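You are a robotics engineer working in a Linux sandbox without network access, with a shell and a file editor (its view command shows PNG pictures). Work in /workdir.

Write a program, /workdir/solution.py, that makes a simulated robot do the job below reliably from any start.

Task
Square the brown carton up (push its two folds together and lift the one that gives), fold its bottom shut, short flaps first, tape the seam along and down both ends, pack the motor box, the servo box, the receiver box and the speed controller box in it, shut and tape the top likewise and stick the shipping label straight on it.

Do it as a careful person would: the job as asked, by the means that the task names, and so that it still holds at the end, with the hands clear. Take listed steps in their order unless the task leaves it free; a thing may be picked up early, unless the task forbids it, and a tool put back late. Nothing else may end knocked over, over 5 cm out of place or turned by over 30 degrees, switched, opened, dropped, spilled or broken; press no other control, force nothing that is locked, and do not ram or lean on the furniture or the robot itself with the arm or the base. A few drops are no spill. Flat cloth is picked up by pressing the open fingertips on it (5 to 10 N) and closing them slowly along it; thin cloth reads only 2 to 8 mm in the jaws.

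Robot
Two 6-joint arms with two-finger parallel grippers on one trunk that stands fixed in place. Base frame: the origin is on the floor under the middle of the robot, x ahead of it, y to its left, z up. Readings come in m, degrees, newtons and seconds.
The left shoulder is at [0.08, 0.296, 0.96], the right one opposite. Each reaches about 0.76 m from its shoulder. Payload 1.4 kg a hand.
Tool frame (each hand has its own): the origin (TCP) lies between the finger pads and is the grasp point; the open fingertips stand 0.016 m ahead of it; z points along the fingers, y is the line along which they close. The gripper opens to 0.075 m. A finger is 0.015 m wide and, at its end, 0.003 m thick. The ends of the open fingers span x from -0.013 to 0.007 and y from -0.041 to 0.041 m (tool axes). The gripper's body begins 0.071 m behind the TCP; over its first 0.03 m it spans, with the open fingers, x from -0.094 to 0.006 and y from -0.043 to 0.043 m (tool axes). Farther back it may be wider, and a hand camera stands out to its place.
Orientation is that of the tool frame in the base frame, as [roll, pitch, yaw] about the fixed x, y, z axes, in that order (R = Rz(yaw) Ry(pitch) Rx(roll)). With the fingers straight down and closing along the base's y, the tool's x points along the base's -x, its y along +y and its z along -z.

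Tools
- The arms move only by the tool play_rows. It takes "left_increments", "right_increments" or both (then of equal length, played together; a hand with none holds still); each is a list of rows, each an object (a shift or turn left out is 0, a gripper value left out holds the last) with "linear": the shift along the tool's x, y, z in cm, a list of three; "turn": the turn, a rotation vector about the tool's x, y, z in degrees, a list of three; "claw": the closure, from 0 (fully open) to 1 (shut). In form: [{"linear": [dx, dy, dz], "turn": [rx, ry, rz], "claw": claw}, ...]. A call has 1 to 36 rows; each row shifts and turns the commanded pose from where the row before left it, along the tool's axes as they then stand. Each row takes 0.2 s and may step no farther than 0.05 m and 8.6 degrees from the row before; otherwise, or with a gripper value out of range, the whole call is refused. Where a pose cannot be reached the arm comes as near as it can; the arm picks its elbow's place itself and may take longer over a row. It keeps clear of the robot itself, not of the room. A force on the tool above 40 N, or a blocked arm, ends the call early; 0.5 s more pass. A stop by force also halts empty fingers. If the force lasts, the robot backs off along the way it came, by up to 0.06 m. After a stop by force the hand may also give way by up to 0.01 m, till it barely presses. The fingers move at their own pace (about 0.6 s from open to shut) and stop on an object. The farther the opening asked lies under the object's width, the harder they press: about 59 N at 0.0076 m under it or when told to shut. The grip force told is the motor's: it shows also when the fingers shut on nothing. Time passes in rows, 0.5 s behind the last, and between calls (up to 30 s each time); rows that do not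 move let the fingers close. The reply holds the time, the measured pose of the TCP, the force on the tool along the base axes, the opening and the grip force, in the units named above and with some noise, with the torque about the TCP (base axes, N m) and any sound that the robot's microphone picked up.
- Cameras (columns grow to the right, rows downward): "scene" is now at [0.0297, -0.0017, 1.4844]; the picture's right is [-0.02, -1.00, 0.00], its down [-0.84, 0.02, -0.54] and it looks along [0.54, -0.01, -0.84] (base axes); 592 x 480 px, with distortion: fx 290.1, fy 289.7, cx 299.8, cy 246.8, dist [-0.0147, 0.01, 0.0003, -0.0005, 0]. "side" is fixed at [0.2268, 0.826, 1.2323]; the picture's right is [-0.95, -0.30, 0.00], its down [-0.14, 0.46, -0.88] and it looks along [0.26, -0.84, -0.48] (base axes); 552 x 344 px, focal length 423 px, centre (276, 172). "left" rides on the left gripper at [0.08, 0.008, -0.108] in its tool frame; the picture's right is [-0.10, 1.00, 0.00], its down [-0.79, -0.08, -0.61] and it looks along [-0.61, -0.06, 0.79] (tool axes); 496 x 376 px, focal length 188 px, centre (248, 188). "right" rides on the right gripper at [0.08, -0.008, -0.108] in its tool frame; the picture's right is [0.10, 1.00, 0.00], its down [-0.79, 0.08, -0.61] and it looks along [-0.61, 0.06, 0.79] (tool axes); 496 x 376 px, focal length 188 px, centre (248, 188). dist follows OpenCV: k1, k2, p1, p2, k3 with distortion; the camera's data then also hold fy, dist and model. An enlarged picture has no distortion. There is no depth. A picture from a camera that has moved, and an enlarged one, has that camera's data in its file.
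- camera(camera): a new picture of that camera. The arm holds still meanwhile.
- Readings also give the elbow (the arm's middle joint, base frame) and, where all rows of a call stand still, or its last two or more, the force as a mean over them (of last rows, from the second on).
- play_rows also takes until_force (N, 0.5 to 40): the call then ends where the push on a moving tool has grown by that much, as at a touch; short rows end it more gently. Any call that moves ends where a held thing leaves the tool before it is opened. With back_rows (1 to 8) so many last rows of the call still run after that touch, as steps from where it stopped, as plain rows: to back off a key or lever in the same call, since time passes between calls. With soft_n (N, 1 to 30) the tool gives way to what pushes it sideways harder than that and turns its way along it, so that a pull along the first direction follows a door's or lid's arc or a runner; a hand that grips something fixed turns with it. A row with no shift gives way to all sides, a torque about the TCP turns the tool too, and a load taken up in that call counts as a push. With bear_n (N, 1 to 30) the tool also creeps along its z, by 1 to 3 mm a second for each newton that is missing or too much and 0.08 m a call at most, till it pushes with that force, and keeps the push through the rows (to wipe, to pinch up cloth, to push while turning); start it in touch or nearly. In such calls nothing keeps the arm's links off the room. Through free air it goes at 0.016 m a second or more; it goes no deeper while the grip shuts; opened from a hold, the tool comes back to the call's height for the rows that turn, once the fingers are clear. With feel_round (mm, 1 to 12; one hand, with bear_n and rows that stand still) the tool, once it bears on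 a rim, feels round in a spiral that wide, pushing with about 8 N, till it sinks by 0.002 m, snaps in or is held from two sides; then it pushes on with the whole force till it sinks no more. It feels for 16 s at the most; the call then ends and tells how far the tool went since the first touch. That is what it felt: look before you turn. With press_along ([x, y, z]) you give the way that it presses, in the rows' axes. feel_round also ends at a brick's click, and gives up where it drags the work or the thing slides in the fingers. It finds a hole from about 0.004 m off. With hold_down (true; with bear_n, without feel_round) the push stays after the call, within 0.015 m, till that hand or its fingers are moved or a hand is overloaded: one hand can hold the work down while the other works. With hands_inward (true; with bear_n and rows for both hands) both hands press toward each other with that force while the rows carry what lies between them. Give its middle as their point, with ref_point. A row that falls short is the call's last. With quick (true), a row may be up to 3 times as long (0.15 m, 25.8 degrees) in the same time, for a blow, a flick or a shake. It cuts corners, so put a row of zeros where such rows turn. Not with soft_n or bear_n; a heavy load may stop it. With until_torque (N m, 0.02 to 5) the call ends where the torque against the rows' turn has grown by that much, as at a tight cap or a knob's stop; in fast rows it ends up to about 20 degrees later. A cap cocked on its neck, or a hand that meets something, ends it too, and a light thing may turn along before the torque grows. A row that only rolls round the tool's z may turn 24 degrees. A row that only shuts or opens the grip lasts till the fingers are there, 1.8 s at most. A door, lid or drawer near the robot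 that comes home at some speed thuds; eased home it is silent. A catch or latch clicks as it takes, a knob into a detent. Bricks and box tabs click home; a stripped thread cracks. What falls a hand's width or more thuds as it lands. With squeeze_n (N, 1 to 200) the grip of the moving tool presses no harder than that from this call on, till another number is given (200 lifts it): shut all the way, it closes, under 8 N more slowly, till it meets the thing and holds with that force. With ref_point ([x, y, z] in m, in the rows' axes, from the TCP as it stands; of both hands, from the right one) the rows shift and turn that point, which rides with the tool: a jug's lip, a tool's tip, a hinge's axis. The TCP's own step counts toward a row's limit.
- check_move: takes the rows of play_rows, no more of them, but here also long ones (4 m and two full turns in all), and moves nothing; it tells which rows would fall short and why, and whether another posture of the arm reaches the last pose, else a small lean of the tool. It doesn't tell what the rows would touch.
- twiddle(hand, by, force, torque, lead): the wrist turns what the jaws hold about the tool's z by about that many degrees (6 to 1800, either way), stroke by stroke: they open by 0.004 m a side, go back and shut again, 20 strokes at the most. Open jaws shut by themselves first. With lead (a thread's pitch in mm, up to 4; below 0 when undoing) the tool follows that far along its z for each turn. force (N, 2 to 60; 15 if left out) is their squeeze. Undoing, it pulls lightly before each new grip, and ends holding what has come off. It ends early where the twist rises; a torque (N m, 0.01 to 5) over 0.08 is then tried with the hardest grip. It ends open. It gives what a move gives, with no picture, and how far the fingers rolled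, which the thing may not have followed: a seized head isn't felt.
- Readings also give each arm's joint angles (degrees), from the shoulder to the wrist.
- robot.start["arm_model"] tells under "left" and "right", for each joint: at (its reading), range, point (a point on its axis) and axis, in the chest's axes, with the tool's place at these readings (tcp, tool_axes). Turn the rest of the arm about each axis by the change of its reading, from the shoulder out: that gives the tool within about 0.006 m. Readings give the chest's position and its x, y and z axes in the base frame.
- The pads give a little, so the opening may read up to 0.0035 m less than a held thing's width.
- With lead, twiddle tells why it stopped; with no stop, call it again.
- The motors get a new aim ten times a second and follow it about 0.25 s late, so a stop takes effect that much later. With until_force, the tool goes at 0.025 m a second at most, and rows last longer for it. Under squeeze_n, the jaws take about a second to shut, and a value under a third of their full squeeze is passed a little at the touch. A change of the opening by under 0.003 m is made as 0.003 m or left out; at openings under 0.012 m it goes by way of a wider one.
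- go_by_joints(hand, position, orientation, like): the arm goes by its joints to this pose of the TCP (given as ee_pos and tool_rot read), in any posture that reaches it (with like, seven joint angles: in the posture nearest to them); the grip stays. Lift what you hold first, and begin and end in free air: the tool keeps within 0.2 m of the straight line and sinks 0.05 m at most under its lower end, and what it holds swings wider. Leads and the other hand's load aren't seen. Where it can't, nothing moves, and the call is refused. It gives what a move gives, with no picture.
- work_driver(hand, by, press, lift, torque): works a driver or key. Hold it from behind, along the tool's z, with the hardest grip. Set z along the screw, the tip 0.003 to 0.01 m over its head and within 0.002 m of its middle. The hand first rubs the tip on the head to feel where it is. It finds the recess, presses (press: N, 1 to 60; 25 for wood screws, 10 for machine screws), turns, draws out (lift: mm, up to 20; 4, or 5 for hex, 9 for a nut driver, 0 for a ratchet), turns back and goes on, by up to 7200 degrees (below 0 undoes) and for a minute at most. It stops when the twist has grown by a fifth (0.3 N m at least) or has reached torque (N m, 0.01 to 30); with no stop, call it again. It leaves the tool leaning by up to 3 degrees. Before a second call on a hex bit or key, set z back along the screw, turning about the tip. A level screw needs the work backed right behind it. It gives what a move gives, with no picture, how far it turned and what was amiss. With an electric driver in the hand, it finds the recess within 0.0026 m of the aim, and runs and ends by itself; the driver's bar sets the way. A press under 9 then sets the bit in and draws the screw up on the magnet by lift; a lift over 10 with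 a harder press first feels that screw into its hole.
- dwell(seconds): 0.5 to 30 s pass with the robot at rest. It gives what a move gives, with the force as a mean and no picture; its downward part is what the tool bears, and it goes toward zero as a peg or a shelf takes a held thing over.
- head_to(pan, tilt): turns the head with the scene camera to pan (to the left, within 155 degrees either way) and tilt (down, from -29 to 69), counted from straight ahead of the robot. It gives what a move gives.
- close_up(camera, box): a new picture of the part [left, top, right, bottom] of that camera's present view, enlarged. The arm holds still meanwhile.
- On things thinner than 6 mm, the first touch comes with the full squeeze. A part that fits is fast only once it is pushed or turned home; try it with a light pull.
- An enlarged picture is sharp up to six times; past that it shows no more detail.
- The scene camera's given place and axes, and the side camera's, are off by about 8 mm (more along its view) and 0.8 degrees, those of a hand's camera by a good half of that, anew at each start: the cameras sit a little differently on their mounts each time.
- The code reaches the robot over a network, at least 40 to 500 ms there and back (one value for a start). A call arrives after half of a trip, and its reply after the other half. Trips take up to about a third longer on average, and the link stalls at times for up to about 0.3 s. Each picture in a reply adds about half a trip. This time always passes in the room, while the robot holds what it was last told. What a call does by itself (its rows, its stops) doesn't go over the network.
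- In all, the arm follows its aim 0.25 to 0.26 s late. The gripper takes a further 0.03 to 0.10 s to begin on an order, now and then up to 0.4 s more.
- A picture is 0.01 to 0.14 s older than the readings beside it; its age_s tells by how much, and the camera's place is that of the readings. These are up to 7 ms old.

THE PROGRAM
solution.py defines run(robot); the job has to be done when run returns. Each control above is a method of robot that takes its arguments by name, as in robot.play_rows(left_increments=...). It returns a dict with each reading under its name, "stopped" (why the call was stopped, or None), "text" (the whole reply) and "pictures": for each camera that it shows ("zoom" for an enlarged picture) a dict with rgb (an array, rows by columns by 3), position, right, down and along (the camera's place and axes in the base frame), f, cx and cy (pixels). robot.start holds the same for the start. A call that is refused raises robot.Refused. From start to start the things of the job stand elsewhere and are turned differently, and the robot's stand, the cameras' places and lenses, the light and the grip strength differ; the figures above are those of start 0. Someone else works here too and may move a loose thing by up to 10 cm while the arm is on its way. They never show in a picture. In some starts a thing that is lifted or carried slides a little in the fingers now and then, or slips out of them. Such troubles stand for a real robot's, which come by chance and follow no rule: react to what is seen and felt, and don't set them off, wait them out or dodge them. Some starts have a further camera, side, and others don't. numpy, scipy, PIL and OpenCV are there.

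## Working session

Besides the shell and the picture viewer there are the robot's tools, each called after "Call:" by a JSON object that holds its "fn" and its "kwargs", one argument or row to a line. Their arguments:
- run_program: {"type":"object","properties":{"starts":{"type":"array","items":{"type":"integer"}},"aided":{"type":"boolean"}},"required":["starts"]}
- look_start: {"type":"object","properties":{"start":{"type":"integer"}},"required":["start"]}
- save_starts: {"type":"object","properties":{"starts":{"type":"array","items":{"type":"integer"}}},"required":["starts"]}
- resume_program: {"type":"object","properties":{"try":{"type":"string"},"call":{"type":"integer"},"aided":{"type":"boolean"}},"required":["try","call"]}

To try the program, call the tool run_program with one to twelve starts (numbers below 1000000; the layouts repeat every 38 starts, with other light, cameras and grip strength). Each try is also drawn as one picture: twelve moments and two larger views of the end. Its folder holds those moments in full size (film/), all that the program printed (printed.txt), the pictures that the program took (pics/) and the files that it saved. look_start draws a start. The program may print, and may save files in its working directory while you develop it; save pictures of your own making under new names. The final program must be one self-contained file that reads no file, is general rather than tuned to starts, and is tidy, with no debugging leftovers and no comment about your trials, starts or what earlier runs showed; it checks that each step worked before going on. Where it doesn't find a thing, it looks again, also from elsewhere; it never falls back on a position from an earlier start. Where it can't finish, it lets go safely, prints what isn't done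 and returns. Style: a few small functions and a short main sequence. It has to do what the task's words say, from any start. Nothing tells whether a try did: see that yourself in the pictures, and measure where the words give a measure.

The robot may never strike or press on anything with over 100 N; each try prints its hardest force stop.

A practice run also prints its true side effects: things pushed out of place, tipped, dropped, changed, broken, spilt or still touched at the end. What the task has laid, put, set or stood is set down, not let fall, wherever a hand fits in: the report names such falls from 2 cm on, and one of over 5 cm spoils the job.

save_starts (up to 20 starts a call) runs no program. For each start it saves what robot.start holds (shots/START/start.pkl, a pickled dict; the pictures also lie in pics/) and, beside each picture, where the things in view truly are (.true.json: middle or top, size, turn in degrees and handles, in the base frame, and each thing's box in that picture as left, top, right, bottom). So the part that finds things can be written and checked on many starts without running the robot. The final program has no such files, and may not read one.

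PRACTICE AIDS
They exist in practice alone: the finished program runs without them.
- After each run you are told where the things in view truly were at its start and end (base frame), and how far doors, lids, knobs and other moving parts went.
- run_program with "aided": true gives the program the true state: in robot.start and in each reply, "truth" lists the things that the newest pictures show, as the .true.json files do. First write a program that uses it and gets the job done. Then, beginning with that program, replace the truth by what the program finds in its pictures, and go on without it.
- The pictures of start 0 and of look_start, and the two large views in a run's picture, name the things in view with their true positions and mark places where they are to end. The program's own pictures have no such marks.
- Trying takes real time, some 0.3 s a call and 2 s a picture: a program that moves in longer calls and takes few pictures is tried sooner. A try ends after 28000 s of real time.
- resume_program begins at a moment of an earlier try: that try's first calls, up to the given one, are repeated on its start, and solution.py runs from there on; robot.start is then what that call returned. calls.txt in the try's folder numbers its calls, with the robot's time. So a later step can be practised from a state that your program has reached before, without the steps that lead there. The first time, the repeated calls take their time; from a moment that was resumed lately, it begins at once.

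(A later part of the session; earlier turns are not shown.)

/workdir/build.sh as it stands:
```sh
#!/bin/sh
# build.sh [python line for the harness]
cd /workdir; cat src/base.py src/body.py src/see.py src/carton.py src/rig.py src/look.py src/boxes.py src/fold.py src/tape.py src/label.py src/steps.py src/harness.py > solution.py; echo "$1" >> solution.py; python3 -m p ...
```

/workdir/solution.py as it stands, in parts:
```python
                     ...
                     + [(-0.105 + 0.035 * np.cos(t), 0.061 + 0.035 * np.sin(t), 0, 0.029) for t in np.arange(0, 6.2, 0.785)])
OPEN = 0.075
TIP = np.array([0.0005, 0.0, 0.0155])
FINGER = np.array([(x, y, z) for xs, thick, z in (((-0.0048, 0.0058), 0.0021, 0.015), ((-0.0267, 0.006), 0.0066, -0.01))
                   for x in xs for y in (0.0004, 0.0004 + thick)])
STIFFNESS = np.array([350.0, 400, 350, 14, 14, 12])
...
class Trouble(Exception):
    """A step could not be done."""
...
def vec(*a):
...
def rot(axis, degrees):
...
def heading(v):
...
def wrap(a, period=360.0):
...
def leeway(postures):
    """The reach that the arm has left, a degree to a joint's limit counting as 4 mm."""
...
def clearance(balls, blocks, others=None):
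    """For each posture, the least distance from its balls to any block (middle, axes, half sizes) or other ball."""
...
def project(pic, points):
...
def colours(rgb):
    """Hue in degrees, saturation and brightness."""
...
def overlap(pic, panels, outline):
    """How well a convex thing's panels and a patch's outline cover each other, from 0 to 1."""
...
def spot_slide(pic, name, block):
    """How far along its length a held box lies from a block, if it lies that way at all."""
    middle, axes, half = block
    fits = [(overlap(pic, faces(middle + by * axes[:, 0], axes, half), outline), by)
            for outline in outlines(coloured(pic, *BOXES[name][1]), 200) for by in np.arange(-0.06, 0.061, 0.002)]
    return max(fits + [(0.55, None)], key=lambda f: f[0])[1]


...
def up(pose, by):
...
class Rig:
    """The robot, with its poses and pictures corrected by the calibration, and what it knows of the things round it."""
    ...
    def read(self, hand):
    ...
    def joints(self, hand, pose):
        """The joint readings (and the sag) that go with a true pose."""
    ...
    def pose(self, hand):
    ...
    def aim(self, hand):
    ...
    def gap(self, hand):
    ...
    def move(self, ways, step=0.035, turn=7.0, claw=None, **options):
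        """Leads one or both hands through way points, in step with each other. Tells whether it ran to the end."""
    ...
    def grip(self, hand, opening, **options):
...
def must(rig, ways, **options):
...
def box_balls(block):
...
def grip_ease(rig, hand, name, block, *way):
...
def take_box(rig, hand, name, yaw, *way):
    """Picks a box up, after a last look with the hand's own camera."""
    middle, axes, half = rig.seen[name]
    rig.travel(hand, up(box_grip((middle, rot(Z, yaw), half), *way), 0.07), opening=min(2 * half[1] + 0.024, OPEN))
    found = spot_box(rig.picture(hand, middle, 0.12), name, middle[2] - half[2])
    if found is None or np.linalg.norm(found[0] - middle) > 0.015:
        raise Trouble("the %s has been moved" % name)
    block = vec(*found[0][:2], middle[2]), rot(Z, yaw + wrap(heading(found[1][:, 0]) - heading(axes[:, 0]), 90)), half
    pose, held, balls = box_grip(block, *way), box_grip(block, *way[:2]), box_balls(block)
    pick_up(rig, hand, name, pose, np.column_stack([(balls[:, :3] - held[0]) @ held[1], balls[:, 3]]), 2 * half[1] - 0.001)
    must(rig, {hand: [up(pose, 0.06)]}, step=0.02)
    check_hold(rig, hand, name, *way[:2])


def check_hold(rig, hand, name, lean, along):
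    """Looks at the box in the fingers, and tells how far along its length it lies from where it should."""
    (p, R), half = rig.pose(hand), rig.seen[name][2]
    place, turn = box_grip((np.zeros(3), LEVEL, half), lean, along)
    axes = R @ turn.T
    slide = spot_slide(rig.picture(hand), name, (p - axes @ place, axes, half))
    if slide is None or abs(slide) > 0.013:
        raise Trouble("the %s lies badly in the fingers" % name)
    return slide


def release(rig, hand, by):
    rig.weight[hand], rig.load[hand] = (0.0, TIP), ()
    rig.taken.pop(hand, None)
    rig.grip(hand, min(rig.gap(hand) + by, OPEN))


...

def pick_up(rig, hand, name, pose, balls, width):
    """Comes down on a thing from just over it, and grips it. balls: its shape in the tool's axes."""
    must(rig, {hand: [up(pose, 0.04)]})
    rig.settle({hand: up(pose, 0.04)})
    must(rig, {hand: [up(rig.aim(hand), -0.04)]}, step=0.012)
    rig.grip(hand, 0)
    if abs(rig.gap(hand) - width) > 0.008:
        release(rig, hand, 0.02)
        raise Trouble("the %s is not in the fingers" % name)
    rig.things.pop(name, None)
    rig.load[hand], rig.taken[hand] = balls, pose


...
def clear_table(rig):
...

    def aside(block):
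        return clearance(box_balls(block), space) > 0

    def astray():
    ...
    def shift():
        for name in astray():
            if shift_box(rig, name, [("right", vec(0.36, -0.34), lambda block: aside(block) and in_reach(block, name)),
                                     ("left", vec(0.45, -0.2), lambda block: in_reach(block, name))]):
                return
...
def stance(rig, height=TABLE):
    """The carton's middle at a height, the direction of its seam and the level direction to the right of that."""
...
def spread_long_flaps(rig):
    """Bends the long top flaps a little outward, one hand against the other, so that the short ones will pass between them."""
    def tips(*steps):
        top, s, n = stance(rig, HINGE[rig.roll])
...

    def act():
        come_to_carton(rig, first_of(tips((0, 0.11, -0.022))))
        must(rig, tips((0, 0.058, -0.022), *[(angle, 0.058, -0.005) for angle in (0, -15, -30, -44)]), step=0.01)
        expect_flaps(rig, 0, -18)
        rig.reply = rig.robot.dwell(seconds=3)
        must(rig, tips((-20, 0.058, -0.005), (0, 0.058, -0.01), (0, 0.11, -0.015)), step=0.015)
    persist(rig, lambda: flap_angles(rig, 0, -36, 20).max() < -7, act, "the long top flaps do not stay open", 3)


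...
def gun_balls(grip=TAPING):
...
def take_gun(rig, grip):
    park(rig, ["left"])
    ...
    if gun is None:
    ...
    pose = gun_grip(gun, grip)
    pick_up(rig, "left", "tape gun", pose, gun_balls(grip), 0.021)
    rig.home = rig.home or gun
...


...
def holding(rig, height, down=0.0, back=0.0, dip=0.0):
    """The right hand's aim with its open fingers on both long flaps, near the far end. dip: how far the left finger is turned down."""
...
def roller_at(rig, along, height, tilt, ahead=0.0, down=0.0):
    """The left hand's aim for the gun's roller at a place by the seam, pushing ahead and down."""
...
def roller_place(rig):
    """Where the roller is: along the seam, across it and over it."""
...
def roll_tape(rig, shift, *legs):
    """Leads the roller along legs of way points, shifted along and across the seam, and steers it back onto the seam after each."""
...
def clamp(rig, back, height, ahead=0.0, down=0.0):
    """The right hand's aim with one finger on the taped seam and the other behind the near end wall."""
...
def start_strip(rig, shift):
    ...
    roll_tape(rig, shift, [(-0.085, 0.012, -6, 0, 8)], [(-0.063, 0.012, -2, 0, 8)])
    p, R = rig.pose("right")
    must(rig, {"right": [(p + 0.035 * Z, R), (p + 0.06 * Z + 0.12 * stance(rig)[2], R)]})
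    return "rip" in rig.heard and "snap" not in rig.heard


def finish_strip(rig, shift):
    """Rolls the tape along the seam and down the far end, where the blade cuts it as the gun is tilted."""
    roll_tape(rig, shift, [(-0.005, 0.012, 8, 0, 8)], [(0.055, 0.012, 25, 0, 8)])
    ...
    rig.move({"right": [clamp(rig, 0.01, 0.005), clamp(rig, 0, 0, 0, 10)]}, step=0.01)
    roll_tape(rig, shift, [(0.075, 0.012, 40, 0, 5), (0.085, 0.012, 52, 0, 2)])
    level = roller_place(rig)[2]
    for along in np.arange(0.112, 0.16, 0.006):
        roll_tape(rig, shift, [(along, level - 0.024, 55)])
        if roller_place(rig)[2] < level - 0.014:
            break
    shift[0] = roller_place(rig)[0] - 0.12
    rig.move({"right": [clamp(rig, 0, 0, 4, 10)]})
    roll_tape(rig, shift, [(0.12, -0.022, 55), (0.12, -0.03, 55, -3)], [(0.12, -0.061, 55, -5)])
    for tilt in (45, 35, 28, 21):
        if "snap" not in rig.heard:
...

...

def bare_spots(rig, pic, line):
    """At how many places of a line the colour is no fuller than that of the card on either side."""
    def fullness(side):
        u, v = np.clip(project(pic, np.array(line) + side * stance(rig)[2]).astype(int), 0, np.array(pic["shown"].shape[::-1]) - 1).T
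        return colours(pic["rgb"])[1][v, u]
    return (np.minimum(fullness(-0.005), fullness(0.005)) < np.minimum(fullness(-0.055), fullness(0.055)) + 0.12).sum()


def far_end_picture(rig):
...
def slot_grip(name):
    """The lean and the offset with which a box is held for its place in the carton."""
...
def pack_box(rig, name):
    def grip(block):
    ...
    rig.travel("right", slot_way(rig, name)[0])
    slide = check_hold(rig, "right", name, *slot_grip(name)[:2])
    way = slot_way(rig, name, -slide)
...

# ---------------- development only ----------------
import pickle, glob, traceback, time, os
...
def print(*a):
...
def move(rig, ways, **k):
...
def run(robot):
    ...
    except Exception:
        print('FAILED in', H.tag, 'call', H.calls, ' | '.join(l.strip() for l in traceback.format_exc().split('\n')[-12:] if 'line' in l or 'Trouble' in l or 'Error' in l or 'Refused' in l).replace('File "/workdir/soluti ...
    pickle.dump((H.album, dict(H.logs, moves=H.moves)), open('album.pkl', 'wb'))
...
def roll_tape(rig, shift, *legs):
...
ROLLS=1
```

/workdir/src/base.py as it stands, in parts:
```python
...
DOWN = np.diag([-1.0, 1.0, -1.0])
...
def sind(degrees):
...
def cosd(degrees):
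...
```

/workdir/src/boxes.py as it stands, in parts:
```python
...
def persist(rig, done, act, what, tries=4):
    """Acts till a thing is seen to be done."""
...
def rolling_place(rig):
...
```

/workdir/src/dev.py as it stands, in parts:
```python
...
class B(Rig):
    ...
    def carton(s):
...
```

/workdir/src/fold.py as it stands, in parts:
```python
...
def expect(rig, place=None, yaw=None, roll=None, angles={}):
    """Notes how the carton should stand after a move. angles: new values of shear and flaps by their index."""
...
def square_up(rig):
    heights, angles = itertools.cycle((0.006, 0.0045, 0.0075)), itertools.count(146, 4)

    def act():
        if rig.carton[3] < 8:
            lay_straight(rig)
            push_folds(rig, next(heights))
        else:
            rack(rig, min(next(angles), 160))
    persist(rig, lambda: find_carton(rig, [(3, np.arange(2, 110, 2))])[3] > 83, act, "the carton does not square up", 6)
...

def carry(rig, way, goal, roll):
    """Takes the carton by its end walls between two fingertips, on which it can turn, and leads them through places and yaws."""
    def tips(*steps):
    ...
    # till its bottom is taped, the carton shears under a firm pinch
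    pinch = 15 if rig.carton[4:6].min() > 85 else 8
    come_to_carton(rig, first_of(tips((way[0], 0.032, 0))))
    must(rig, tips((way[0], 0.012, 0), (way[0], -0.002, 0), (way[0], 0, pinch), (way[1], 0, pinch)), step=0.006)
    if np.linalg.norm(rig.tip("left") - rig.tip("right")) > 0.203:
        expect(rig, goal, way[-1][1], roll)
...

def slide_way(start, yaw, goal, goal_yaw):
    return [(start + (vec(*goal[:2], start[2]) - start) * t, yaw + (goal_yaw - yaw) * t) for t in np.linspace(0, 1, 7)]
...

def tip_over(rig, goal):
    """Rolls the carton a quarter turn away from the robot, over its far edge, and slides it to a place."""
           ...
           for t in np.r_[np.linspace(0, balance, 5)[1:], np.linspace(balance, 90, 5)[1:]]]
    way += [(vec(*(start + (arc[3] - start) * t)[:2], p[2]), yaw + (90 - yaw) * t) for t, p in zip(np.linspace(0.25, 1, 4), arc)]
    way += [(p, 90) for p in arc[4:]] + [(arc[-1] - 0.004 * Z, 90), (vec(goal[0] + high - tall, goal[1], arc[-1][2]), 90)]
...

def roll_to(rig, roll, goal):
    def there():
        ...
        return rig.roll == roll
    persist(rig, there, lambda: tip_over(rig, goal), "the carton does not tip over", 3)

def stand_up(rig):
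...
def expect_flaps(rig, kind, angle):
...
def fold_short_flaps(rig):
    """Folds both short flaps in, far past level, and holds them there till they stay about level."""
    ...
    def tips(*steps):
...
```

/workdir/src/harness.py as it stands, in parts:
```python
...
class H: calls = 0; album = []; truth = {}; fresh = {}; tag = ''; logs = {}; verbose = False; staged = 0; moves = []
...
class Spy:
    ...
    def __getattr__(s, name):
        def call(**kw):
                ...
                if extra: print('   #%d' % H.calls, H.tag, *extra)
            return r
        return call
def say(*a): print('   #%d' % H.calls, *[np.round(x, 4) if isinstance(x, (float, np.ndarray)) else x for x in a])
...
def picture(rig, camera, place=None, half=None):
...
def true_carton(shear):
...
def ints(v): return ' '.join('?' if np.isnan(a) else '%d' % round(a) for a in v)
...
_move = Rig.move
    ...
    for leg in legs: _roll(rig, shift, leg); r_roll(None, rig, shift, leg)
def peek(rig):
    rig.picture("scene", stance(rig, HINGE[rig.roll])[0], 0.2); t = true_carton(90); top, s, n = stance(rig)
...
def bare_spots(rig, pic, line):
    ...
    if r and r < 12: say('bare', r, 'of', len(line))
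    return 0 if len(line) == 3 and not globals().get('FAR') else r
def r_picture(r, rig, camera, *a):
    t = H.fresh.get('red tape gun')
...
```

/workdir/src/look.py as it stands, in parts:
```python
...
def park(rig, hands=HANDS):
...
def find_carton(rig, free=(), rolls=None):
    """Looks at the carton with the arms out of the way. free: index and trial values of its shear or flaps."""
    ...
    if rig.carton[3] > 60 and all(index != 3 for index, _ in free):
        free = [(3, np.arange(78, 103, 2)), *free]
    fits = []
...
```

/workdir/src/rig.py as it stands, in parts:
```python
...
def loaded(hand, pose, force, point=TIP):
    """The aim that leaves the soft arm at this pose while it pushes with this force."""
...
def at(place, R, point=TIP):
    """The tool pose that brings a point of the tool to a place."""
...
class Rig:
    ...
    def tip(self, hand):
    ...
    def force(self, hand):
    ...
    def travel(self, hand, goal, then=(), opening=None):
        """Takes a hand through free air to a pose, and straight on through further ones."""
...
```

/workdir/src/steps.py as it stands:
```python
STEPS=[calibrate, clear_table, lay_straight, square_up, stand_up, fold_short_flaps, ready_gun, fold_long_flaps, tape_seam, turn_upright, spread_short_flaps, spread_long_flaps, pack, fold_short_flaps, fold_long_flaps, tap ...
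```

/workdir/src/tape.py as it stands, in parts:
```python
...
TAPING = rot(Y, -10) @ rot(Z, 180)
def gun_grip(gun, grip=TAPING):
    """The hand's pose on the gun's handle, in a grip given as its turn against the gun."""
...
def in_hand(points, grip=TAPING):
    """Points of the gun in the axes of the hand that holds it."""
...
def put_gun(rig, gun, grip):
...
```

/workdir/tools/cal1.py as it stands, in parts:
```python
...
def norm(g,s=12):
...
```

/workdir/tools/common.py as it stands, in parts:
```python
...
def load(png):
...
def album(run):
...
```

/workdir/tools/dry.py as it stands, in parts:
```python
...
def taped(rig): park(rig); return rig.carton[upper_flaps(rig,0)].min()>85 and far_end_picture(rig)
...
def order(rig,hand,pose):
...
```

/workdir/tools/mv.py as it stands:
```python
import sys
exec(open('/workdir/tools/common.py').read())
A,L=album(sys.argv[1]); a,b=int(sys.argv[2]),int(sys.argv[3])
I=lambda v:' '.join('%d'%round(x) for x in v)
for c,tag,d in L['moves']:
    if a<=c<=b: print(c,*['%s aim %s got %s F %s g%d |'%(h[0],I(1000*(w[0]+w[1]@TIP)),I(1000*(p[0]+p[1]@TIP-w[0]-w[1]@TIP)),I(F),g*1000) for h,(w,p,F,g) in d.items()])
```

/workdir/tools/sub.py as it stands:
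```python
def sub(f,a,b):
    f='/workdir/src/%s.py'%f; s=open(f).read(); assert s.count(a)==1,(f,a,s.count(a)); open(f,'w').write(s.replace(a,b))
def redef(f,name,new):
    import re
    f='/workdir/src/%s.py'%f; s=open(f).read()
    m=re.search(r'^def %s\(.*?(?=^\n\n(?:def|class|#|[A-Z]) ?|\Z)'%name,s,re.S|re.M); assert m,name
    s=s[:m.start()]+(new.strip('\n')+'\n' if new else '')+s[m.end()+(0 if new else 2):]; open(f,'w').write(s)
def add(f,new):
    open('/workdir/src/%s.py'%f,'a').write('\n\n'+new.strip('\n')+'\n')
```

```bash
cd /workdir; sed -n '/== 8/,/Once more/p' runs/100_start32/log.txt | cut -c1-120 | tail -14; for s in 0 3 4 10; do python3 tools/mv.py 100_start$s 200 440 | grep -A1 "^[0-9]* r aim 4[5-9][0-9] [0-9]* 9[89][0-9] .*g75 |$" | sed -n 2p; done
cat > /tmp/a.py <<'E'
src=open('/workdir/solution.py').read(); exec(src[:src.index('# ---------------- development only')]); import pickle
np.set_printoptions(precision=3,suppress=True,linewidth=200)
for s,x in ((32,(437,50,37)),(10,(438,93,34)),(0,(431,72,35)),(4,None),(3,None)):
    sn=pickle.load(open('/workdir/runs/100_start%d/snap08.pkl'%s,'rb'))
    rig=Rig.__new__(Rig); rig.__dict__.update(sn['rig']); print(s,rig.station,rig.seam,rig.carton[:3])
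    if x: rig.carton[:3]=vec(*x)/(1000,1000,1)
    n=stance(rig)[2]
    for h,d in ((0,0),(0.05,0),(0.075,0.12),(0.075,0.08)):
        p,R=holding(rig,h); print('  ',h,d,rig.joints('right',(p+d*n,R)).round())
    p,R=roller_at(rig,0.145,-0.015,55); print('  far',rig.joints('left',(p,R)).round(),leeway(rig.joints('left',(p,R))[None]))
E
python3 /tmp/a.py
```

```text
   #226 carton r90 432 60 38 92 |  s0.15 err 2 3 1 0 ?
   #228 carton r90 433 60 38 90 |  s0.15 err 5 4 1 0 ?
   #229 carton r90 433 60 38 90 | 60 54 s0.16 err 5 4 1 0 ?
   #232 handle 1 2 0 ('err', '2 -3 0', -0.5)
   #238 gun in hand 65 -21 10
   #242 gun in hand 64 -21 11
   #242 carton r90 438 50 36 90 |  s0.11 err 4 4 1 0 -1 flaps 90 90 90 90 ? ? ? 0
   #245 roller (-0.14, -0.04, -8) at -137 -4 -40 al -8 shift 0 3 gap 22
   #246 roller (-0.116, -0.04, -8, 5) at -113 0 -40 al -8 shift 0 3 gap 22
   #247 roller (-0.092, 0.024, -6) at -81 0 24 al -6 shift 7 3 gap 22
   #248 roller (-0.088, 0.012, -6, 0, 2) at -78 2 16 al -6 shift 7 1 gap 22
   #249 roller (-0.085, 0.012, -6, 0, 8) at -75 0 13 al -6 shift 7 2 gap 22
   #250 roller (-0.063, 0.012, -2, 0, 8) at -56 0 13 al -2 shift 7 2 gap 22
Once more, since the right hand cannot reach [ 0.54 -0.01  1.04].
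313 r aim 454 97 861 got 12 20 36 F -3 -1 15 g74 |
241 r aim 459 81 863 got 10 19 36 F -2 2 14 g75 |
281 r aim 447 104 861 got 13 18 37 F 2 1 12 g75 |
32 [0.429 0.06 ] 36 [ 0.433  0.06  37.723]
   0 0 [ 30.  41.  87.   1.  32. -38.]
   0.05 0 [ 30.  37.  81.  11.  32. -38.]
   0.075 0.12 [ 16.  51.  49.  51.  23. -62.]
   0.075 0.08 [ 20.  43.  63.  36.  25. -52.]
  far [-8. 76. 14. 21. 20. 40.] -0.03200359377833043
10 [0.425 0.08 ] 36 [ 0.422  0.084 37.425]
   0 0 [ 33.  45.  82.  -3.  35. -26.]
   0.05 0 [ 33.  41.  76.   7.  35. -26.]
   0.075 0.12 [ 19.  48.  55.  36.  26. -44.]
   0.075 0.08 [ 24.  44.  64.  25.  28. -37.]
  far [-12.  76.  13.  26.  14.  34.] -0.03546210224315336
0 [0.425 0.08 ] 36 [ 0.43   0.078 36.433]
   0 0 [ 31.  42.  86.  -3.  31. -34.]
   0.05 0 [ 31.  39.  80.   7.  31. -34.]
   0.075 0.12 [ 17.  47.  56.  39.  22. -54.]
   0.075 0.08 [ 22.  42.  66.  27.  24. -46.]
  far [-10.  63.  38.   7.  18.  36.] 0.010236709475562907
4 [0.425 0.08 ] 36 [ 0.423  0.083 34.692]
   0 0 [ 32.  46.  80.   4.  34. -33.]
   0.05 0 [ 32.  43.  74.  13.  34. -33.]
   0.075 0.12 [ 19.  52.  49.  45.  24. -51.]
   0.075 0.08 [ 23.  46.  60.  33.  27. -44.]
  far [-12.  62.  39.   9.  14.  33.] 0.01104939904061352
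3 [0.425 0.08 ] 36 [ 0.427  0.079 37.474]
   0 0 [ 32.  47.  78.   6.  34. -36.]
   0.05 0 [ 32.  43.  72.  15.  34. -36.]
   0.075 0.12 [ 19.  57.  39.  53.  25. -56.]
   0.075 0.08 [ 24.  49.  54.  39.  28. -48.]
  far [-11.  66.  33.  13.  19.  39.] 0.006082680226975429
```

```bash
cd /workdir; python3 tools/mv.py 100_start32 243 250 | cut -c1-100;  python3 tools/mv.py 100_start32 282 290 | cut -c1-100; cat > /tmp/e.py <<'E'
exec(open('/workdir/tools/sub.py').read())
sub('boxes','''    if found is None or np.linalg.norm(found[0] - middle) > 0.015:
        raise Trouble("the %s has been moved" % name)
    block = vec(*found[0][:2], middle[2]), rot(Z, yaw + wrap(heading(found[1][:, 0]) - heading(axes[:, 0]), 90)), half
''','''    block = found and (vec(*found[0][:2], middle[2]), rot(Z, yaw + wrap(heading(found[1][:, 0]) - heading(axes[:, 0]), 90)), half)
    if found is None or np.linalg.norm(found[0] - middle) > 0.03 or grip_ease(rig, hand, name, block, *way) < -0.008:
        raise Trouble("the %s has been moved" % name)
''')
sub('boxes','2 * half[1] - 0.001)','2 * half[1] - 0.001, GENTLE)')
sub('boxes','check_hold(rig, hand, name, *way[:2])','check_hold(rig, hand, name, *way[:2], 0.02)')
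sub('boxes','def check_hold(rig, hand, name, lean, along):','def check_hold(rig, hand, name, lean, along, slack):')
sub('boxes','abs(slide) > 0.013','abs(slide) > slack')
sub('tape','*slot_grip(name)[:2])','*slot_grip(name)[:2], 0.013)')
sub('see','''    middle, axes, half = block
    fits = [(overlap(pic,''','''    (middle, axes, half), pic = block, dict(pic, shown=np.ones_like(pic["shown"]))
    fits = [(overlap(pic,''')
sub('see','[(0.55, None)]','[(0.5, None)]')
sub('boxes','def pick_up(rig, hand, name, pose, balls, width):','def pick_up(rig, hand, name, pose, balls, width, squeeze):')
sub('boxes','''    must(rig, {hand: [up(rig.aim(hand), -0.04)]}, step=0.012)
    rig.grip(hand, 0)
''','''    must(rig, {hand: [up(rig.aim(hand), -0.04)]}, step=0.012, until_force=20)
    rig.grip(hand, 0, squeeze_n=squeeze)
''')
sub('boxes','rig.grip(hand, min(rig.gap(hand) + by, OPEN))','rig.grip(hand, min(rig.gap(hand) + by, OPEN), squeeze_n=FULL)')
sub('tape','gun_balls(grip), 0.021)','gun_balls(grip), 0.021, FULL)')
sub('base','OPEN = 0.075\n','OPEN = 0.075\n# the squeeze for the card boxes, which a full one would crush\nGENTLE, FULL = 15, 200\n')
sub('boxes','''    def aside(block):
        return clearance(box_balls(block), space) > 0
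''','''    def aside(block, by=0.0):
        return clearance(box_balls(block), space) > by
''')
sub('boxes','lambda block: aside(block) and','lambda block: aside(block, 0.012) and')
sub('fold','.max() < -7','.max() < -2')
sub('fold','(0, -15, -30, -44)','(0, -15, -30, -48)')
sub('tape','''    p, R = rig.pose("right")
    must(rig, {"right": [(p + 0.035 * Z, R), (p + 0.06 * Z + 0.12 * stance(rig)[2], R)]})
''','''    p, R = holding(rig, 0.05)
    must(rig, {"right": [(p, R), (p + 0.015 * Z + 0.11 * stance(rig)[2], R)]})
''')
sub('tape','''    roll_tape(rig, shift, [(0.075, 0.012, 40, 0, 5), (0.085, 0.012, 52, 0, 2)])
    level = roller_place(rig)[2]
    for along in np.arange(0.112, 0.16, 0.006):
        roll_tape(rig, shift, [(along, level - 0.024, 55)])
        if roller_place(rig)[2] < level - 0.014:
            break
    shift[0] = roller_place(rig)[0] - 0.12
    rig.move({"right": [clamp(rig, 0, 0, 4, 10)]})
    roll_tape(rig, shift, [(0.12, -0.022, 55), (0.12, -0.03, 55, -3)], [(0.12, -0.061, 55, -5)])
''','''    roll_tape(rig, shift, [(0.075, 0.012, 38, 0, 5), (0.085, 0.012, 47, 0, 2)])
    level = roller_place(rig)[2]
    for along in np.arange(0.112, 0.16, 0.006):
        roll_tape(rig, shift, [(along, level - 0.022, 49)])
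        if roller_place(rig)[2] < level - 0.013:
            break


def end_strip(rig, shift):
    """Rolls the tape down the far end, where the blade cuts it as the gun is tilted."""
    shift[0] = roller_place(rig)[0] - 0.124
    rig.move({"right": [clamp(rig, 0, 0, 4, 10)]})
    roll_tape(rig, shift, [(0.12, -0.012, 52), (0.12, -0.012, 52, -5)], [(0.12, -0.03, 54, -5), (0.12, -0.061, 55, -5)])
''')
sub('tape','def finish_strip(rig, shift):\n    """Rolls the tape along the seam and down the far end, where the blade cuts it as the gun is tilted."""','def lay_strip(rig, shift):\n    """Rolls the tape along the seam till the roller drops over the far edge, while the right hand keeps the carton from sliding."""')
sub('tape','        finish_strip(rig, shift)\n','        lay_strip(rig, shift)\n        end_strip(rig, shift)\n')
redef('tape','bare_spots','''
def bare_spots(rig, pic, line):
    """At how many places of a line the colour is neither fuller nor glossier than that of the card on either side."""
    def colour(aside):
        u, v = np.clip(project(pic, line + np.multiply.outer((-aside, aside), stance(rig)[2])[:, None]).astype(int), 0, np.array(pic["shown"].shape[::-1]) - 1).T
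        return colours(pic["rgb"])[1:, v, u]
    return (colour(0.005).min(axis=2) < colour(0.055).min(axis=2) + [[0.12], [0.04]]).all(axis=0).sum()
''')
E
python3 /tmp/e.py; ./build.sh; cat > /tmp/a.py <<'E'
src=open('/workdir/solution.py').read(); exec(src[:src.index('# ---------------- development only')]); import pickle
for s in (10,3,0,4,32):
    A,L=pickle.load(open('/workdir/runs/100_start%d/album.pkl'%s,'rb')); out=[]
    for a in A:
        if 'fit' in a: x=a['fit']
        if 'line' in a:
            pic=dict(a['pic'],rgb=cv2.imdecode(a['pic']['rgb'],1)[...,::-1].copy(),shown=cv2.imdecode(a['pic']['shown'],0))
            rig=Rig.__new__(Rig); rig.carton=x
            out.append('#%d %d/%d'%(a['call'],bare_spots(rig,pic,np.array(a['line'])),len(a['line'])))
    print(s,out)
E
python3 /tmp/a.py
```

```text
243 l aim 249 -50 1079 got 2 3 0 F 1 -3 -4 g21 |
244 l aim 279 -90 1079 got 2 3 -3 F -2 3 -5 g21 |
245 l aim 287 -84 1059 got 2 3 -1 F 1 -2 -1 g21 |
246 l aim 323 -59 1057 got -13 -12 1 F -4 -6 -4 g21 |
247 l aim 339 -50 1125 got 1 2 0 F 1 -2 -5 g21 |
248 l aim 339 -46 1103 got 4 0 14 F -4 3 -6 g21 |
249 l aim 332 -35 1074 got 11 -7 41 F -2 0 4 g21 |
250 l aim 361 -14 1077 got 11 -8 40 F -1 -2 3 g21 |
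283 r aim 472 101 989 got 2 0 3 F -2 0 0 g74 |
284 r aim 456 80 862 got 12 20 37 F -1 0 13 g74 |
287 l aim 245 -45 1079 got 1 1 -3 F 1 -4 -1 g21 |
288 l aim 273 -86 1079 got 0 4 -3 F -4 5 -7 g21 |
289 l aim 281 -80 1059 got 1 4 -1 F 0 0 -2 g21 |
290 l aim 319 -57 1058 got -14 -11 -1 F -5 -2 -4 g21 |
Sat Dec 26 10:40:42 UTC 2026
10 ['#267 14/15', '#319 0/15', '#362 0/15', '#419 0/15']
3 ['#416 14/15', '#466 0/15', '#519 0/15', '#522 0/3']
0 ['#299 14/15', '#352 0/15', '#355 0/3']
4 ['#316 14/15', '#366 0/15', '#369 0/3']
32 ['#227 14/15', '#262 14/15', '#321 0/15', '#324 0/3']
```

```bash
cd /workdir; cat > /tmp/a.py <<'E'
src=open('/workdir/solution.py').read(); exec(src[:src.index('# ---------------- development only')]); import pickle
np.set_printoptions(precision=2,suppress=True,linewidth=200)
for s in (10,3,0,4,32):
    A,L=pickle.load(open('/workdir/runs/100_start%d/album.pkl'%s,'rb')); out=[]
    for a in A:
        if 'fit' in a: x=a['fit']
        if 'line' in a:
            pic=dict(a['pic'],rgb=cv2.imdecode(a['pic']['rgb'],1)[...,::-1].copy(),shown=cv2.imdecode(a['pic']['shown'],0))
            n=rot(Z,x[2]-90)@X; C=colours(pic['rgb']); p=a['line'][-2]
            uv=project(pic,p+np.outer((-0.055,-0.04,-0.005,0.005,0.04,0.055),n)).astype(int)
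            print(s,a['call'],len(a['line']),C[1][uv[:,1],uv[:,0]],C[2][uv[:,1],uv[:,0]])
E
python3 /tmp/a.py
```

```text
10 267 15 [0.53 0.54 0.55 0.56 0.56 0.57] [0.58 0.58 0.58 0.58 0.6  0.58]
10 319 15 [0.54 0.55 0.81 0.83 0.58 0.58] [0.58 0.58 0.64 0.64 0.58 0.58]
10 362 15 [0.55 0.54 0.82 0.83 0.57 0.57] [0.59 0.6  0.64 0.64 0.58 0.57]
10 419 15 [0.55 0.55 0.83 0.83 0.57 0.56] [0.58 0.59 0.64 0.65 0.59 0.57]
3 416 15 [0.59 0.59 0.61 0.58 0.61 0.61] [0.53 0.54 0.53 0.55 0.53 0.52]
3 466 15 [0.61 0.6  0.85 0.84 0.59 0.62] [0.52 0.51 0.58 0.6  0.54 0.52]
3 519 15 [0.6  0.62 0.83 0.85 0.6  0.62] [0.51 0.51 0.6  0.6  0.53 0.52]
3 522 3 [0.31 0.66 0.88 0.84 0.58 0.58] [0.23 0.54 0.54 0.66 0.6  0.63]
0 299 15 [0.55 0.56 0.56 0.56 0.57 0.57] [0.71 0.72 0.7  0.7  0.71 0.71]
0 352 15 [0.57 0.57 0.84 0.84 0.57 0.58] [0.68 0.68 0.74 0.75 0.68 0.69]
0 355 3 [0.35 0.61 0.65 0.67 0.59 0.59] [0.21 0.62 0.47 0.43 0.59 0.6 ]
4 316 15 [0.5  0.5  0.5  0.51 0.5  0.51] [0.64 0.63 0.64 0.61 0.65 0.65]
4 366 15 [0.51 0.5  0.82 0.83 0.5  0.52] [0.63 0.63 0.68 0.68 0.63 0.62]
4 369 3 [0.63 0.63 0.9  0.89 0.62 0.61] [0.58 0.57 0.52 0.5  0.58 0.61]
32 227 15 [0.52 0.53 0.51 0.53 0.52 0.53] [0.65 0.65 0.67 0.64 0.65 0.64]
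32 262 15 [0.52 0.53 0.52 0.53 0.52 0.52] [0.64 0.65 0.68 0.66 0.63 0.65]
32 321 15 [0.53 0.52 0.81 0.81 0.52 0.53] [0.66 0.65 0.69 0.68 0.64 0.65]
32 324 3 [0.36 0.56 0.91 0.88 0.63 0.61] [0.2  0.6  0.45 0.54 0.51 0.51]
```

```bash
cd /workdir; python3 - <<'E'
exec(open('/workdir/tools/sub.py').read())
sub('tape','colour(0.055).min(axis=2) + [[0.12], [0.04]]','colour(0.04).max(axis=2) + [[0.14], [0.04]]')
sub('harness',"    return 0 if len(line) == 3 and not globals().get('FAR') else r\n","    return r\n")
sub('harness',"def peek(rig):","""def restore(rig, call, x=None, gun=False):
    A, L = pickle.load(open('/workdir/runs/%03d_start%d/album.pkl' % RESUME[:2], 'rb'))
    if x: expect(rig, vec(*x[:2]) / 1000, x[2])
    if gun: rig.weight['left'] = 4.0, in_hand(vec(-0.125, 0.04, 0)); rig.load['left'] = gun_balls(); rig.things.pop('tape gun', None); rig.taken['left'] = gun_grip(rig.rest)
    for c, tag, m in L['moves']:
        for h in m:
            if c <= call: rig.sent[h] = rig.order(h, m[h][0]) if h == 'right' or c > call - 25 else rig.sent[h]
def peek(rig):""")
E
cat > /tmp/t.py <<'E'
RESUME=(100,0,8); ROLLS=1; LOUD=1
def trial(rig):
    restore(rig,335,(431,72,35),True); expect_flaps(rig,0,90); shift=vec(0.006,0.003)
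    end_strip(rig,shift); park(rig,['right']); put_gun(rig,rig.rest,TAPING); say(taped(rig))
STEPS[8]=trial; LAST=9
E
./build.sh "$(cat /tmp/t.py)"
```

```text
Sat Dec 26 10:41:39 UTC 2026
```

Call:
{"fn": "resume_program", "kwargs": {
  "try": "100_start0",
  "call": 335,
  "aided": true
}}

```text
start 0: the program ran to its end; ended at 843 s after 20 calls; force stops 0; side effects: none; picture: runs/101_start0/film.png
truly, at the start (base frame, m): brown carton middle [0.41, 0.22, 0.722], turned -4.0 degrees; motor box middle [0.406, 0.032, 0.739], turned -177.0 degrees; brown carton inside top [0.407, 0.175, 0.798], turned -4.0 degrees; servo box middle [0.434, -0.137, 0.735], turned -73.0 degrees; receiver box middle [0.612, -0.155, 0.732], turned -17.0 degrees; speed controller box middle [0.387, -0.302, 0.734], turned 140.0 degrees; shipping label middle [0.557, 0.403, 0.795], turned -95.0 degrees; brown carton left wall middle [0.38, 0.222, 0.728], turned to 2.0 degrees (shut 90.0, open 0.0); brown carton left top flap middle [0.387, 0.307, 0.728], turned to 0.0 degrees (shut 90.0, open 0.0); brown carton left bottom flap middle [0.374, 0.137, 0.728], turned to 0.0 degrees (shut 90.0, open 0.0); hexacopter third motor middle [0.462, -0.669, 1.048], turned to -0.0 degrees (shut 0.0, open 360.0); brown carton front top flap middle [0.417, 0.308, 0.722], turned to 0.0 degrees (shut 90.0, open 0.0); brown carton front bottom flap middle [0.404, 0.131, 0.722], turned to 0.0 degrees (shut 90.0, open 0.0); brown carton back wall middle [0.56, 0.208, 0.731], turned to 178.0 degrees (shut 90.0, open 0.0); brown carton back top flap middle [0.567, 0.297, 0.731], turned to 0.0 degrees (shut 90.0, open 0.0); brown carton back bottom flap middle [0.553,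 0.12, 0.731], turned to 0.0 degrees (shut 90.0, open 0.0)
truly, at the end (base frame, m): brown carton middle [0.398, 0.141, 0.846], turned -144.0 degrees; motor box middle [0.336, -0.364, 0.739], turned 166.0 degrees; brown carton inside top [0.443, 0.078, 0.891], turned -144.0 degrees; servo box middle [0.423, -0.393, 0.735], turned 15.0 degrees; receiver box middle [0.612, -0.155, 0.732], turned -17.0 degrees; speed controller box middle [0.387, -0.302, 0.734], turned 140.0 degrees; shipping label middle [0.557, 0.403, 0.795], turned -95.0 degrees; brown carton left bottom flap middle [0.499, 0.118, 0.893], turned to 90.1 degrees (shut 90.0, open 0.0); brown carton left wall middle [0.53, 0.141, 0.846], turned to 90.5 degrees (shut 90.0, open 0.0); brown carton front bottom flap middle [0.42, 0.11, 0.897], turned to 90.3 degrees (shut 90.0, open 0.0); brown carton back bottom flap middle [0.466, 0.048, 0.897], turned to 90.3 degrees (shut 90.0, open 0.0); brown carton left top flap middle [0.53, 0.141, 0.762], turned to 0.2 degrees (shut 90.0, open 0.0); brown carton back wall middle [0.489, 0.017, 0.846], turned to 89.5 degrees (shut 90.0, open 0.0); brown carton right bottom flap middle [0.387, 0.039, 0.893], turned to 90.0 degrees (shut 90.0, open 0.0); label feeder middle [0.583, 0.401, 0.757], turned -95.0 degrees; carton leaflet middle [0.792, 0.179, 0.853], turned -84.0 degrees
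truly, parts that move: brown carton left wall turns from 90 (shut) to 0 (open) degrees: 2 at the start, 2 to 135 on the way, 90.5 at the end; brown carton left top flap turns from 90 (shut) to 0 (open) degrees: 0 at the start, 0 to 0.4 on the way, 0.2 at the end; brown carton left bottom flap turns from 90 (shut) to 0 (open) degrees: 0 at the start, 0 to 144.3 on the way, 90.1 at the end; hexacopter third motor turns from 0 (shut) to 360 (open) degrees: -0 at the start, -0 to -0 on the way, -0 at the end; brown carton front top flap turns from 90 (shut) to 0 (open) degrees: 0 at the start, -2 to 2.2 on the way, -0.5 at the end; brown carton front bottom flap turns from 90 (shut) to 0 (open) degrees: 0 at the start, 0 to 90.3 on the way, 90.3 at the end; brown carton back wall turns from 90 (shut) to 0 (open) degrees: 178 at the start, 45 to 178 on the way, 89.5 at the end; brown carton back top flap turns from 90 (shut) to 0 (open) degrees: 0 at the start, -0.2 to 4 on the way, 1.9 at the end
   #299 trial heard: rip
   #299 roller (0.12, -0.012, 52, -5) at 131 -2 -11 al 53 shift 18 4 gap 22
   #300 trial heard: rip
   #300 roller (0.12, -0.061, 55, -5) at 130 0 -59 al 56 shift 18 4 gap 22
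   #301 roller (0.12, -0.061, 45, -5) at 129 0 -61 al 47 shift 18 4 gap 22
   #302 trial heard: snap
   #302 roller (0.12, -0.061, 35, -5) at 131 1 -59 al 36 shift 18 4 gap 22
   #303 roller (0.145, -0.055, 38) at 165 5 -56 al 37 shift 18 0 gap 22
   #313 carton r90 442 78 36 90 |  s0.13 err -1 -1 1 0 ?
   #317 True
== 9 trial done: call 317, clock 842, cpu 2
```

```bash
cd /workdir; cat > /tmp/t.py <<'E'
RESUME=(100,1,4); LOUD=1
def trial(rig):
    find_carton(rig)
    global must
    def must(rig, ways, **k):
        for i in range(len(ways['left'])):
            if H.calls>H.stop: raise Trouble('enough')
            _move(rig,{h:[w[i]] for h,w in ways.items()},**k)
            rig.picture('scene',vec(0.42,0.06,0.8),0.25); t=true_carton(90)
            say(i,*[x for h in ways for x in (h[0],ints(1000*rig.tip(h)-(0,0,720)),'F',ints(rig.force(h)))], t and (round(t[1]),t[0]['centre'],t[0].get('tilt'),ints(t[2])))
    H.stop=H.calls+16
    tip_over(rig,rolling_place(rig))
STEPS[4]=trial; LAST=5
E
./build.sh "$(cat /tmp/t.py)"
```

```text
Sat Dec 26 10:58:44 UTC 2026
```

Call:
{"fn": "resume_program", "kwargs": {
  "try": "100_start1",
  "call": 297,
  "aided": true
}}

```text
start 1: the program ran to its end; ended at 640 s after 18 calls; force stops 0; side effects: spares carton right is still touched; spares carton left is still touched; picture: runs/102_start1/film.png
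truly, at the start (base frame, m): brown carton middle [0.482, 0.095, 0.722], turned -60.0 degrees; motor box middle [0.394, -0.186, 0.739], turned 21.0 degrees; brown carton inside top [0.443, 0.072, 0.798], turned -60.0 degrees; servo box middle [0.595, -0.183, 0.735], turned 65.0 degrees; receiver box middle [0.707, -0.149, 0.732], turned 125.0 degrees; speed controller box middle [0.504, -0.313, 0.734], turned 29.0 degrees; shipping label middle [0.672, 0.355, 0.795], turned -110.0 degrees; hexacopter third motor middle [0.562, -0.719, 1.048], turned to -0.0 degrees (shut 0.0, open 360.0); red tape gun middle [0.561, 0.572, 0.749], turned 22.0 degrees
truly, at the end (base frame, m): brown carton middle [0.33, 0.021, 0.818], turned -88.0 degrees; motor box middle [0.385, -0.337, 0.739], turned -6.0 degrees; brown carton inside top [0.357, 0.025, 0.902], turned -88.0 degrees; servo box middle [0.612, -0.187, 0.735], turned 65.0 degrees; receiver box middle [0.707, -0.149, 0.732], turned 125.0 degrees; speed controller box middle [0.401, -0.409, 0.734], turned 12.0 degrees; shipping label middle [0.672, 0.355, 0.795], turned -110.0 degrees; brown carton right bottom flap middle [0.334, -0.079, 0.935], turned to 0.0 degrees (shut 90.0, open 0.0); brown carton left bottom flap middle [0.325, 0.134, 0.929], turned to -0.0 degrees (shut 90.0, open 0.0); brown carton right wall middle [0.391, -0.079, 0.872], turned to 92.4 degrees (shut 90.0, open 0.0); brown carton left wall middle [0.382, 0.135, 0.866], turned to 92.4 degrees (shut 90.0, open 0.0); brown carton right top flap middle [0.447, -0.078, 0.809], turned to 0.0 degrees (shut 90.0, open 0.0); brown carton back bottom flap middle [0.384, 0.034, 0.986], turned to 0.0 degrees (shut 90.0, open 0.0); brown carton back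 wall middle [0.443, 0.035, 0.92], turned to 87.6 degrees (shut 90.0, open 0.0); brown carton left top flap middle [0.439, 0.135, 0.803], turned to -0.0 degrees (shut 90.0, open 0.0); brown carton front bottom flap middle [0.27, 0.021, 0.884], turned to 0.2 degrees (shut 90.0, open 0.0)
truly, parts that move: hexacopter third motor turns from 0 (shut) to 360 (open) degrees: -0 at the start, -0 to -0 on the way, -0 at the end; brown carton left wall turns from 90 (shut) to 0 (open) degrees: 2 at the start, 2 to 135 on the way, 92.4 at the end; brown carton left top flap turns from 90 (shut) to 0 (open) degrees: 0 at the start, 0 to 0 on the way, -0 at the end; brown carton left bottom flap turns from 90 (shut) to 0 (open) degrees: 0 at the start, 0 to 0 on the way, -0 at the end; brown carton front top flap turns from 90 (shut) to 0 (open) degrees: 0 at the start, 0 to 0.1 on the way, 0 at the end; brown carton front bottom flap turns from 90 (shut) to 0 (open) degrees: 0 at the start, 0 to 0.2 on the way, 0.2 at the end; brown carton back wall turns from 90 (shut) to 0 (open) degrees: 178 at the start, 45 to 178 on the way, 87.6 at the end; brown carton back top flap turns from 90 (shut) to 0 (open) degrees: 0 at the start, 0 to 0 on the way, 0 at the end
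   #298 carton r0 428 87 93 92 |  s0.15 err -1 2 0 0 ?
   #303 0 l 382 211 95 F -1 1 2 r 399 -40 95 F -1 0 1 (92, [0.429, 0.082, 0.722], 0, '0 0 0 0 ? ? 0 0')
   #305 1 l 382 196 94 F 3 1 -2 r 399 -26 95 F -2 -2 2 (92, [0.429, 0.082, 0.722], 0, '0 0 0 0 ? ? 0 0')
   #307 2 l 382 194 98 F -5 2 1 r 400 -22 98 F -2 -6 0 (92, [0.428, 0.083, 0.723], 1, '0 0 0 0 ? ? 0 0')
   #309 3 l 380 181 136 F 1 6 -2 r 396 -36 136 F 3 -3 -1 (92, [0.402, 0.067, 0.753], 14, '0 0 0 0 ? ? 0 0')
   #311 0 l 377 166 167 F 2 6 -3 r 392 -51 166 F 4 -2 -2 (92, [0.372, 0.05, 0.783], 28, '0 0 0 0 ? ? 0 0')
   #313 1 l 376 153 186 F -1 3 -2 r 385 -65 186 F 2 -6 -3 (92, [0.344, 0.034, 0.808], 41, '0 0 0 0 ? ? 0 0')
   #315 2 l 374 140 193 F 2 5 -1 r 381 -78 192 F 7 -2 0 (92, [0.33, 0.021, 0.818], 48, '0 0 0 0 ? ? 0 0')
FAILED in trial call 315 File "solution.py", line 1306, in tip_over | File "solution.py", line 1275, in carry | File "solution.py", line 1970, in must | if H.calls>H.stop: raise Trouble('enough') | <run_path>.Trouble: enough
```

```bash
cd /workdir; python3 - <<'E'
exec(open('/workdir/tools/sub.py').read())
import re
s=open('/workdir/src/fold.py').read()
old=s[s.index('def carry('):s.index('def slide_way')]+s[s.index('def tip_over('):s.index('def roll_to')]
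open('/tmp/old.py','w').write(old.replace('def carry(','def carry0(').replace('def tip_over(','def tip_over0(').replace('    carry(rig','    carry0(rig'))
sub('fold','''    must(rig, tips((way[0], 0.012, 0), (way[0], -0.002, 0), (way[0], 0, pinch), (way[1], 0, pinch)), step=0.006)
''','''    must(rig, tips((way[0], 0.012, 0), (way[0], -0.002, 0), (way[0], 0, pinch)), step=0.006)
    must(rig, tips((way[1], 0, pinch)), step=0.005)
''')
sub('fold','pinch = 15 if rig.carton[4:6].min() > 85 else 8','pinch = 15 if rig.carton[4:6].min() > 85 else 9')
sub('fold','zip(np.linspace(0.25, 1, 4), arc)','zip((0.08, 0.38, 0.7, 1), arc)')
sub('fold','''    persist(rig, there, lambda: tip_over(rig, goal), "the carton does not tip over", 3)''','''
    def act():
        if rig.roll == 0 and rig.carton[3] < 83:
            square_up(rig)
        tip_over(rig, goal)
    persist(rig, there, act, "the carton does not tip over")''')
sub('look','free = [(3, np.arange(78, 103, 2)), *free]','free = [(3, np.arange(78 if rig.roll else 66, 103, 2)), *free]')
E
cat /tmp/old.py > /tmp/t.py; cat >> /tmp/t.py <<'E'
RESUME=(100,1,4); LOUD=1
def trial(rig):
    find_carton(rig); tip_over0(rig,rolling_place(rig)); stand_up(rig)
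STEPS[4]=trial; LAST=5
E
./build.sh "$(cat /tmp/t.py)"
```

```text
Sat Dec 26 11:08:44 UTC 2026
```

Call:
{"fn": "resume_program", "kwargs": {
  "try": "100_start1",
  "call": 297,
  "aided": true
}}

```text
start 1: the program ran to its end; ended at 705 s after 20 calls; force stops 0; side effects: none; picture: runs/103_start1/film.png
truly, at the start (base frame, m): brown carton middle [0.482, 0.095, 0.722], turned -60.0 degrees; motor box middle [0.394, -0.186, 0.739], turned 21.0 degrees; brown carton inside top [0.443, 0.072, 0.798], turned -60.0 degrees; servo box middle [0.595, -0.183, 0.735], turned 65.0 degrees; receiver box middle [0.707, -0.149, 0.732], turned 125.0 degrees; speed controller box middle [0.504, -0.313, 0.734], turned 29.0 degrees; shipping label middle [0.672, 0.355, 0.795], turned -110.0 degrees; hexacopter third motor middle [0.562, -0.719, 1.048], turned to -0.0 degrees (shut 0.0, open 360.0); red tape gun middle [0.561, 0.572, 0.749], turned 22.0 degrees
truly, at the end (base frame, m): brown carton middle [0.355, 0.02, 0.846], turned -90.0 degrees; motor box middle [0.385, -0.337, 0.739], turned -6.0 degrees; brown carton inside top [0.432, 0.02, 0.891], turned -90.0 degrees; servo box middle [0.612, -0.187, 0.735], turned 65.0 degrees; receiver box middle [0.707, -0.149, 0.732], turned 125.0 degrees; speed controller box middle [0.401, -0.409, 0.734], turned 12.0 degrees; shipping label middle [0.672, 0.355, 0.795], turned -110.0 degrees
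truly, parts that move: hexacopter third motor turns from 0 (shut) to 360 (open) degrees: -0 at the start, -0 to -0 on the way, -0 at the end; brown carton right wall turns from 90 (shut) to 0 (open) degrees: 92.5 at the start, 92.3 to 97.5 on the way, 97.5 at the end; brown carton right bottom flap turns from 90 (shut) to 0 (open) degrees: 0 at the start, 0 to 0 on the way, 0 at the end; brown carton right top flap turns from 90 (shut) to 0 (open) degrees: 0 at the start, 0 to 0 on the way, 0 at the end; brown carton back wall turns from 90 (shut) to 0 (open) degrees: 87.5 at the start, 82.5 to 87.7 on the way, 82.5 at the end; brown carton back bottom flap turns from 90 (shut) to 0 (open) degrees: 0 at the start, 0 to 0 on the way, -0 at the end; brown carton front bottom flap turns from 90 (shut) to 0 (open) degrees: 0.2 at the start, 0.2 to 0.2 on the way, 0.2 at the end; brown carton back top flap turns from 90 (shut) to 0 (open) degrees: 0 at the start, 0 to 0.7 on the way, 0.7 at the end
   #298 carton r0 428 87 93 92 |  s0.15 err -1 2 0 0 ?
   #306 carton r0 462 48 87 78 |  s0.01 err 46 36 -124 0 ?
   #307 carton r90 494 26 87 92 |  s0.12 err 0 1 1 0 ?
   #308 carton r90 494 26 87 92 |  s0.12 err 0 1 1 0 ?
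   #317 carton r90 432 31 90 98 |  s0.10 err 1 0 1 0 ?
== 5 trial done: call 317, clock 704, cpu 33
```

```bash
cd /workdir; python3 - <<'E'
exec(open('/workdir/tools/sub.py').read())
sub('fold','itertools.count(146, 4)','itertools.chain([112], itertools.count(146, 4))')
E
cat > /tmp/t.py <<'E'
RESUME=(100,1,4); LOUD=1
def trial(rig):
    find_carton(rig); middle, s, _ = stance(rig); first=rig.carton[3]
    def top(angle, height=0.0, force=0 * Z):
        place = middle + (0.075 * cosd(first) - 0.06 - 0.15 * cosd(angle)) * s + (0.15 * sind(angle) + 0.007 + height) * Z
        return loaded("right", at(place, rot(-np.cross(Z, s), 20) @ rot(Z, rig.carton[2] - 90) @ DOWN), force)
    rig.travel("right", top(first, 0.04), opening=0)
    must(rig, {"right": [top(a, 0, -2*s - 8 * Z) for a in np.linspace(first, 66, 5)]+[top(66,0.04)]}, step=0.008)
    find_carton(rig); stand_up(rig); fold_short_flaps(rig); find_carton(rig)
STEPS[4]=trial; LAST=5
E
./build.sh "$(cat /tmp/t.py)"
```

```text
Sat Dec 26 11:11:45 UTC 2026
```

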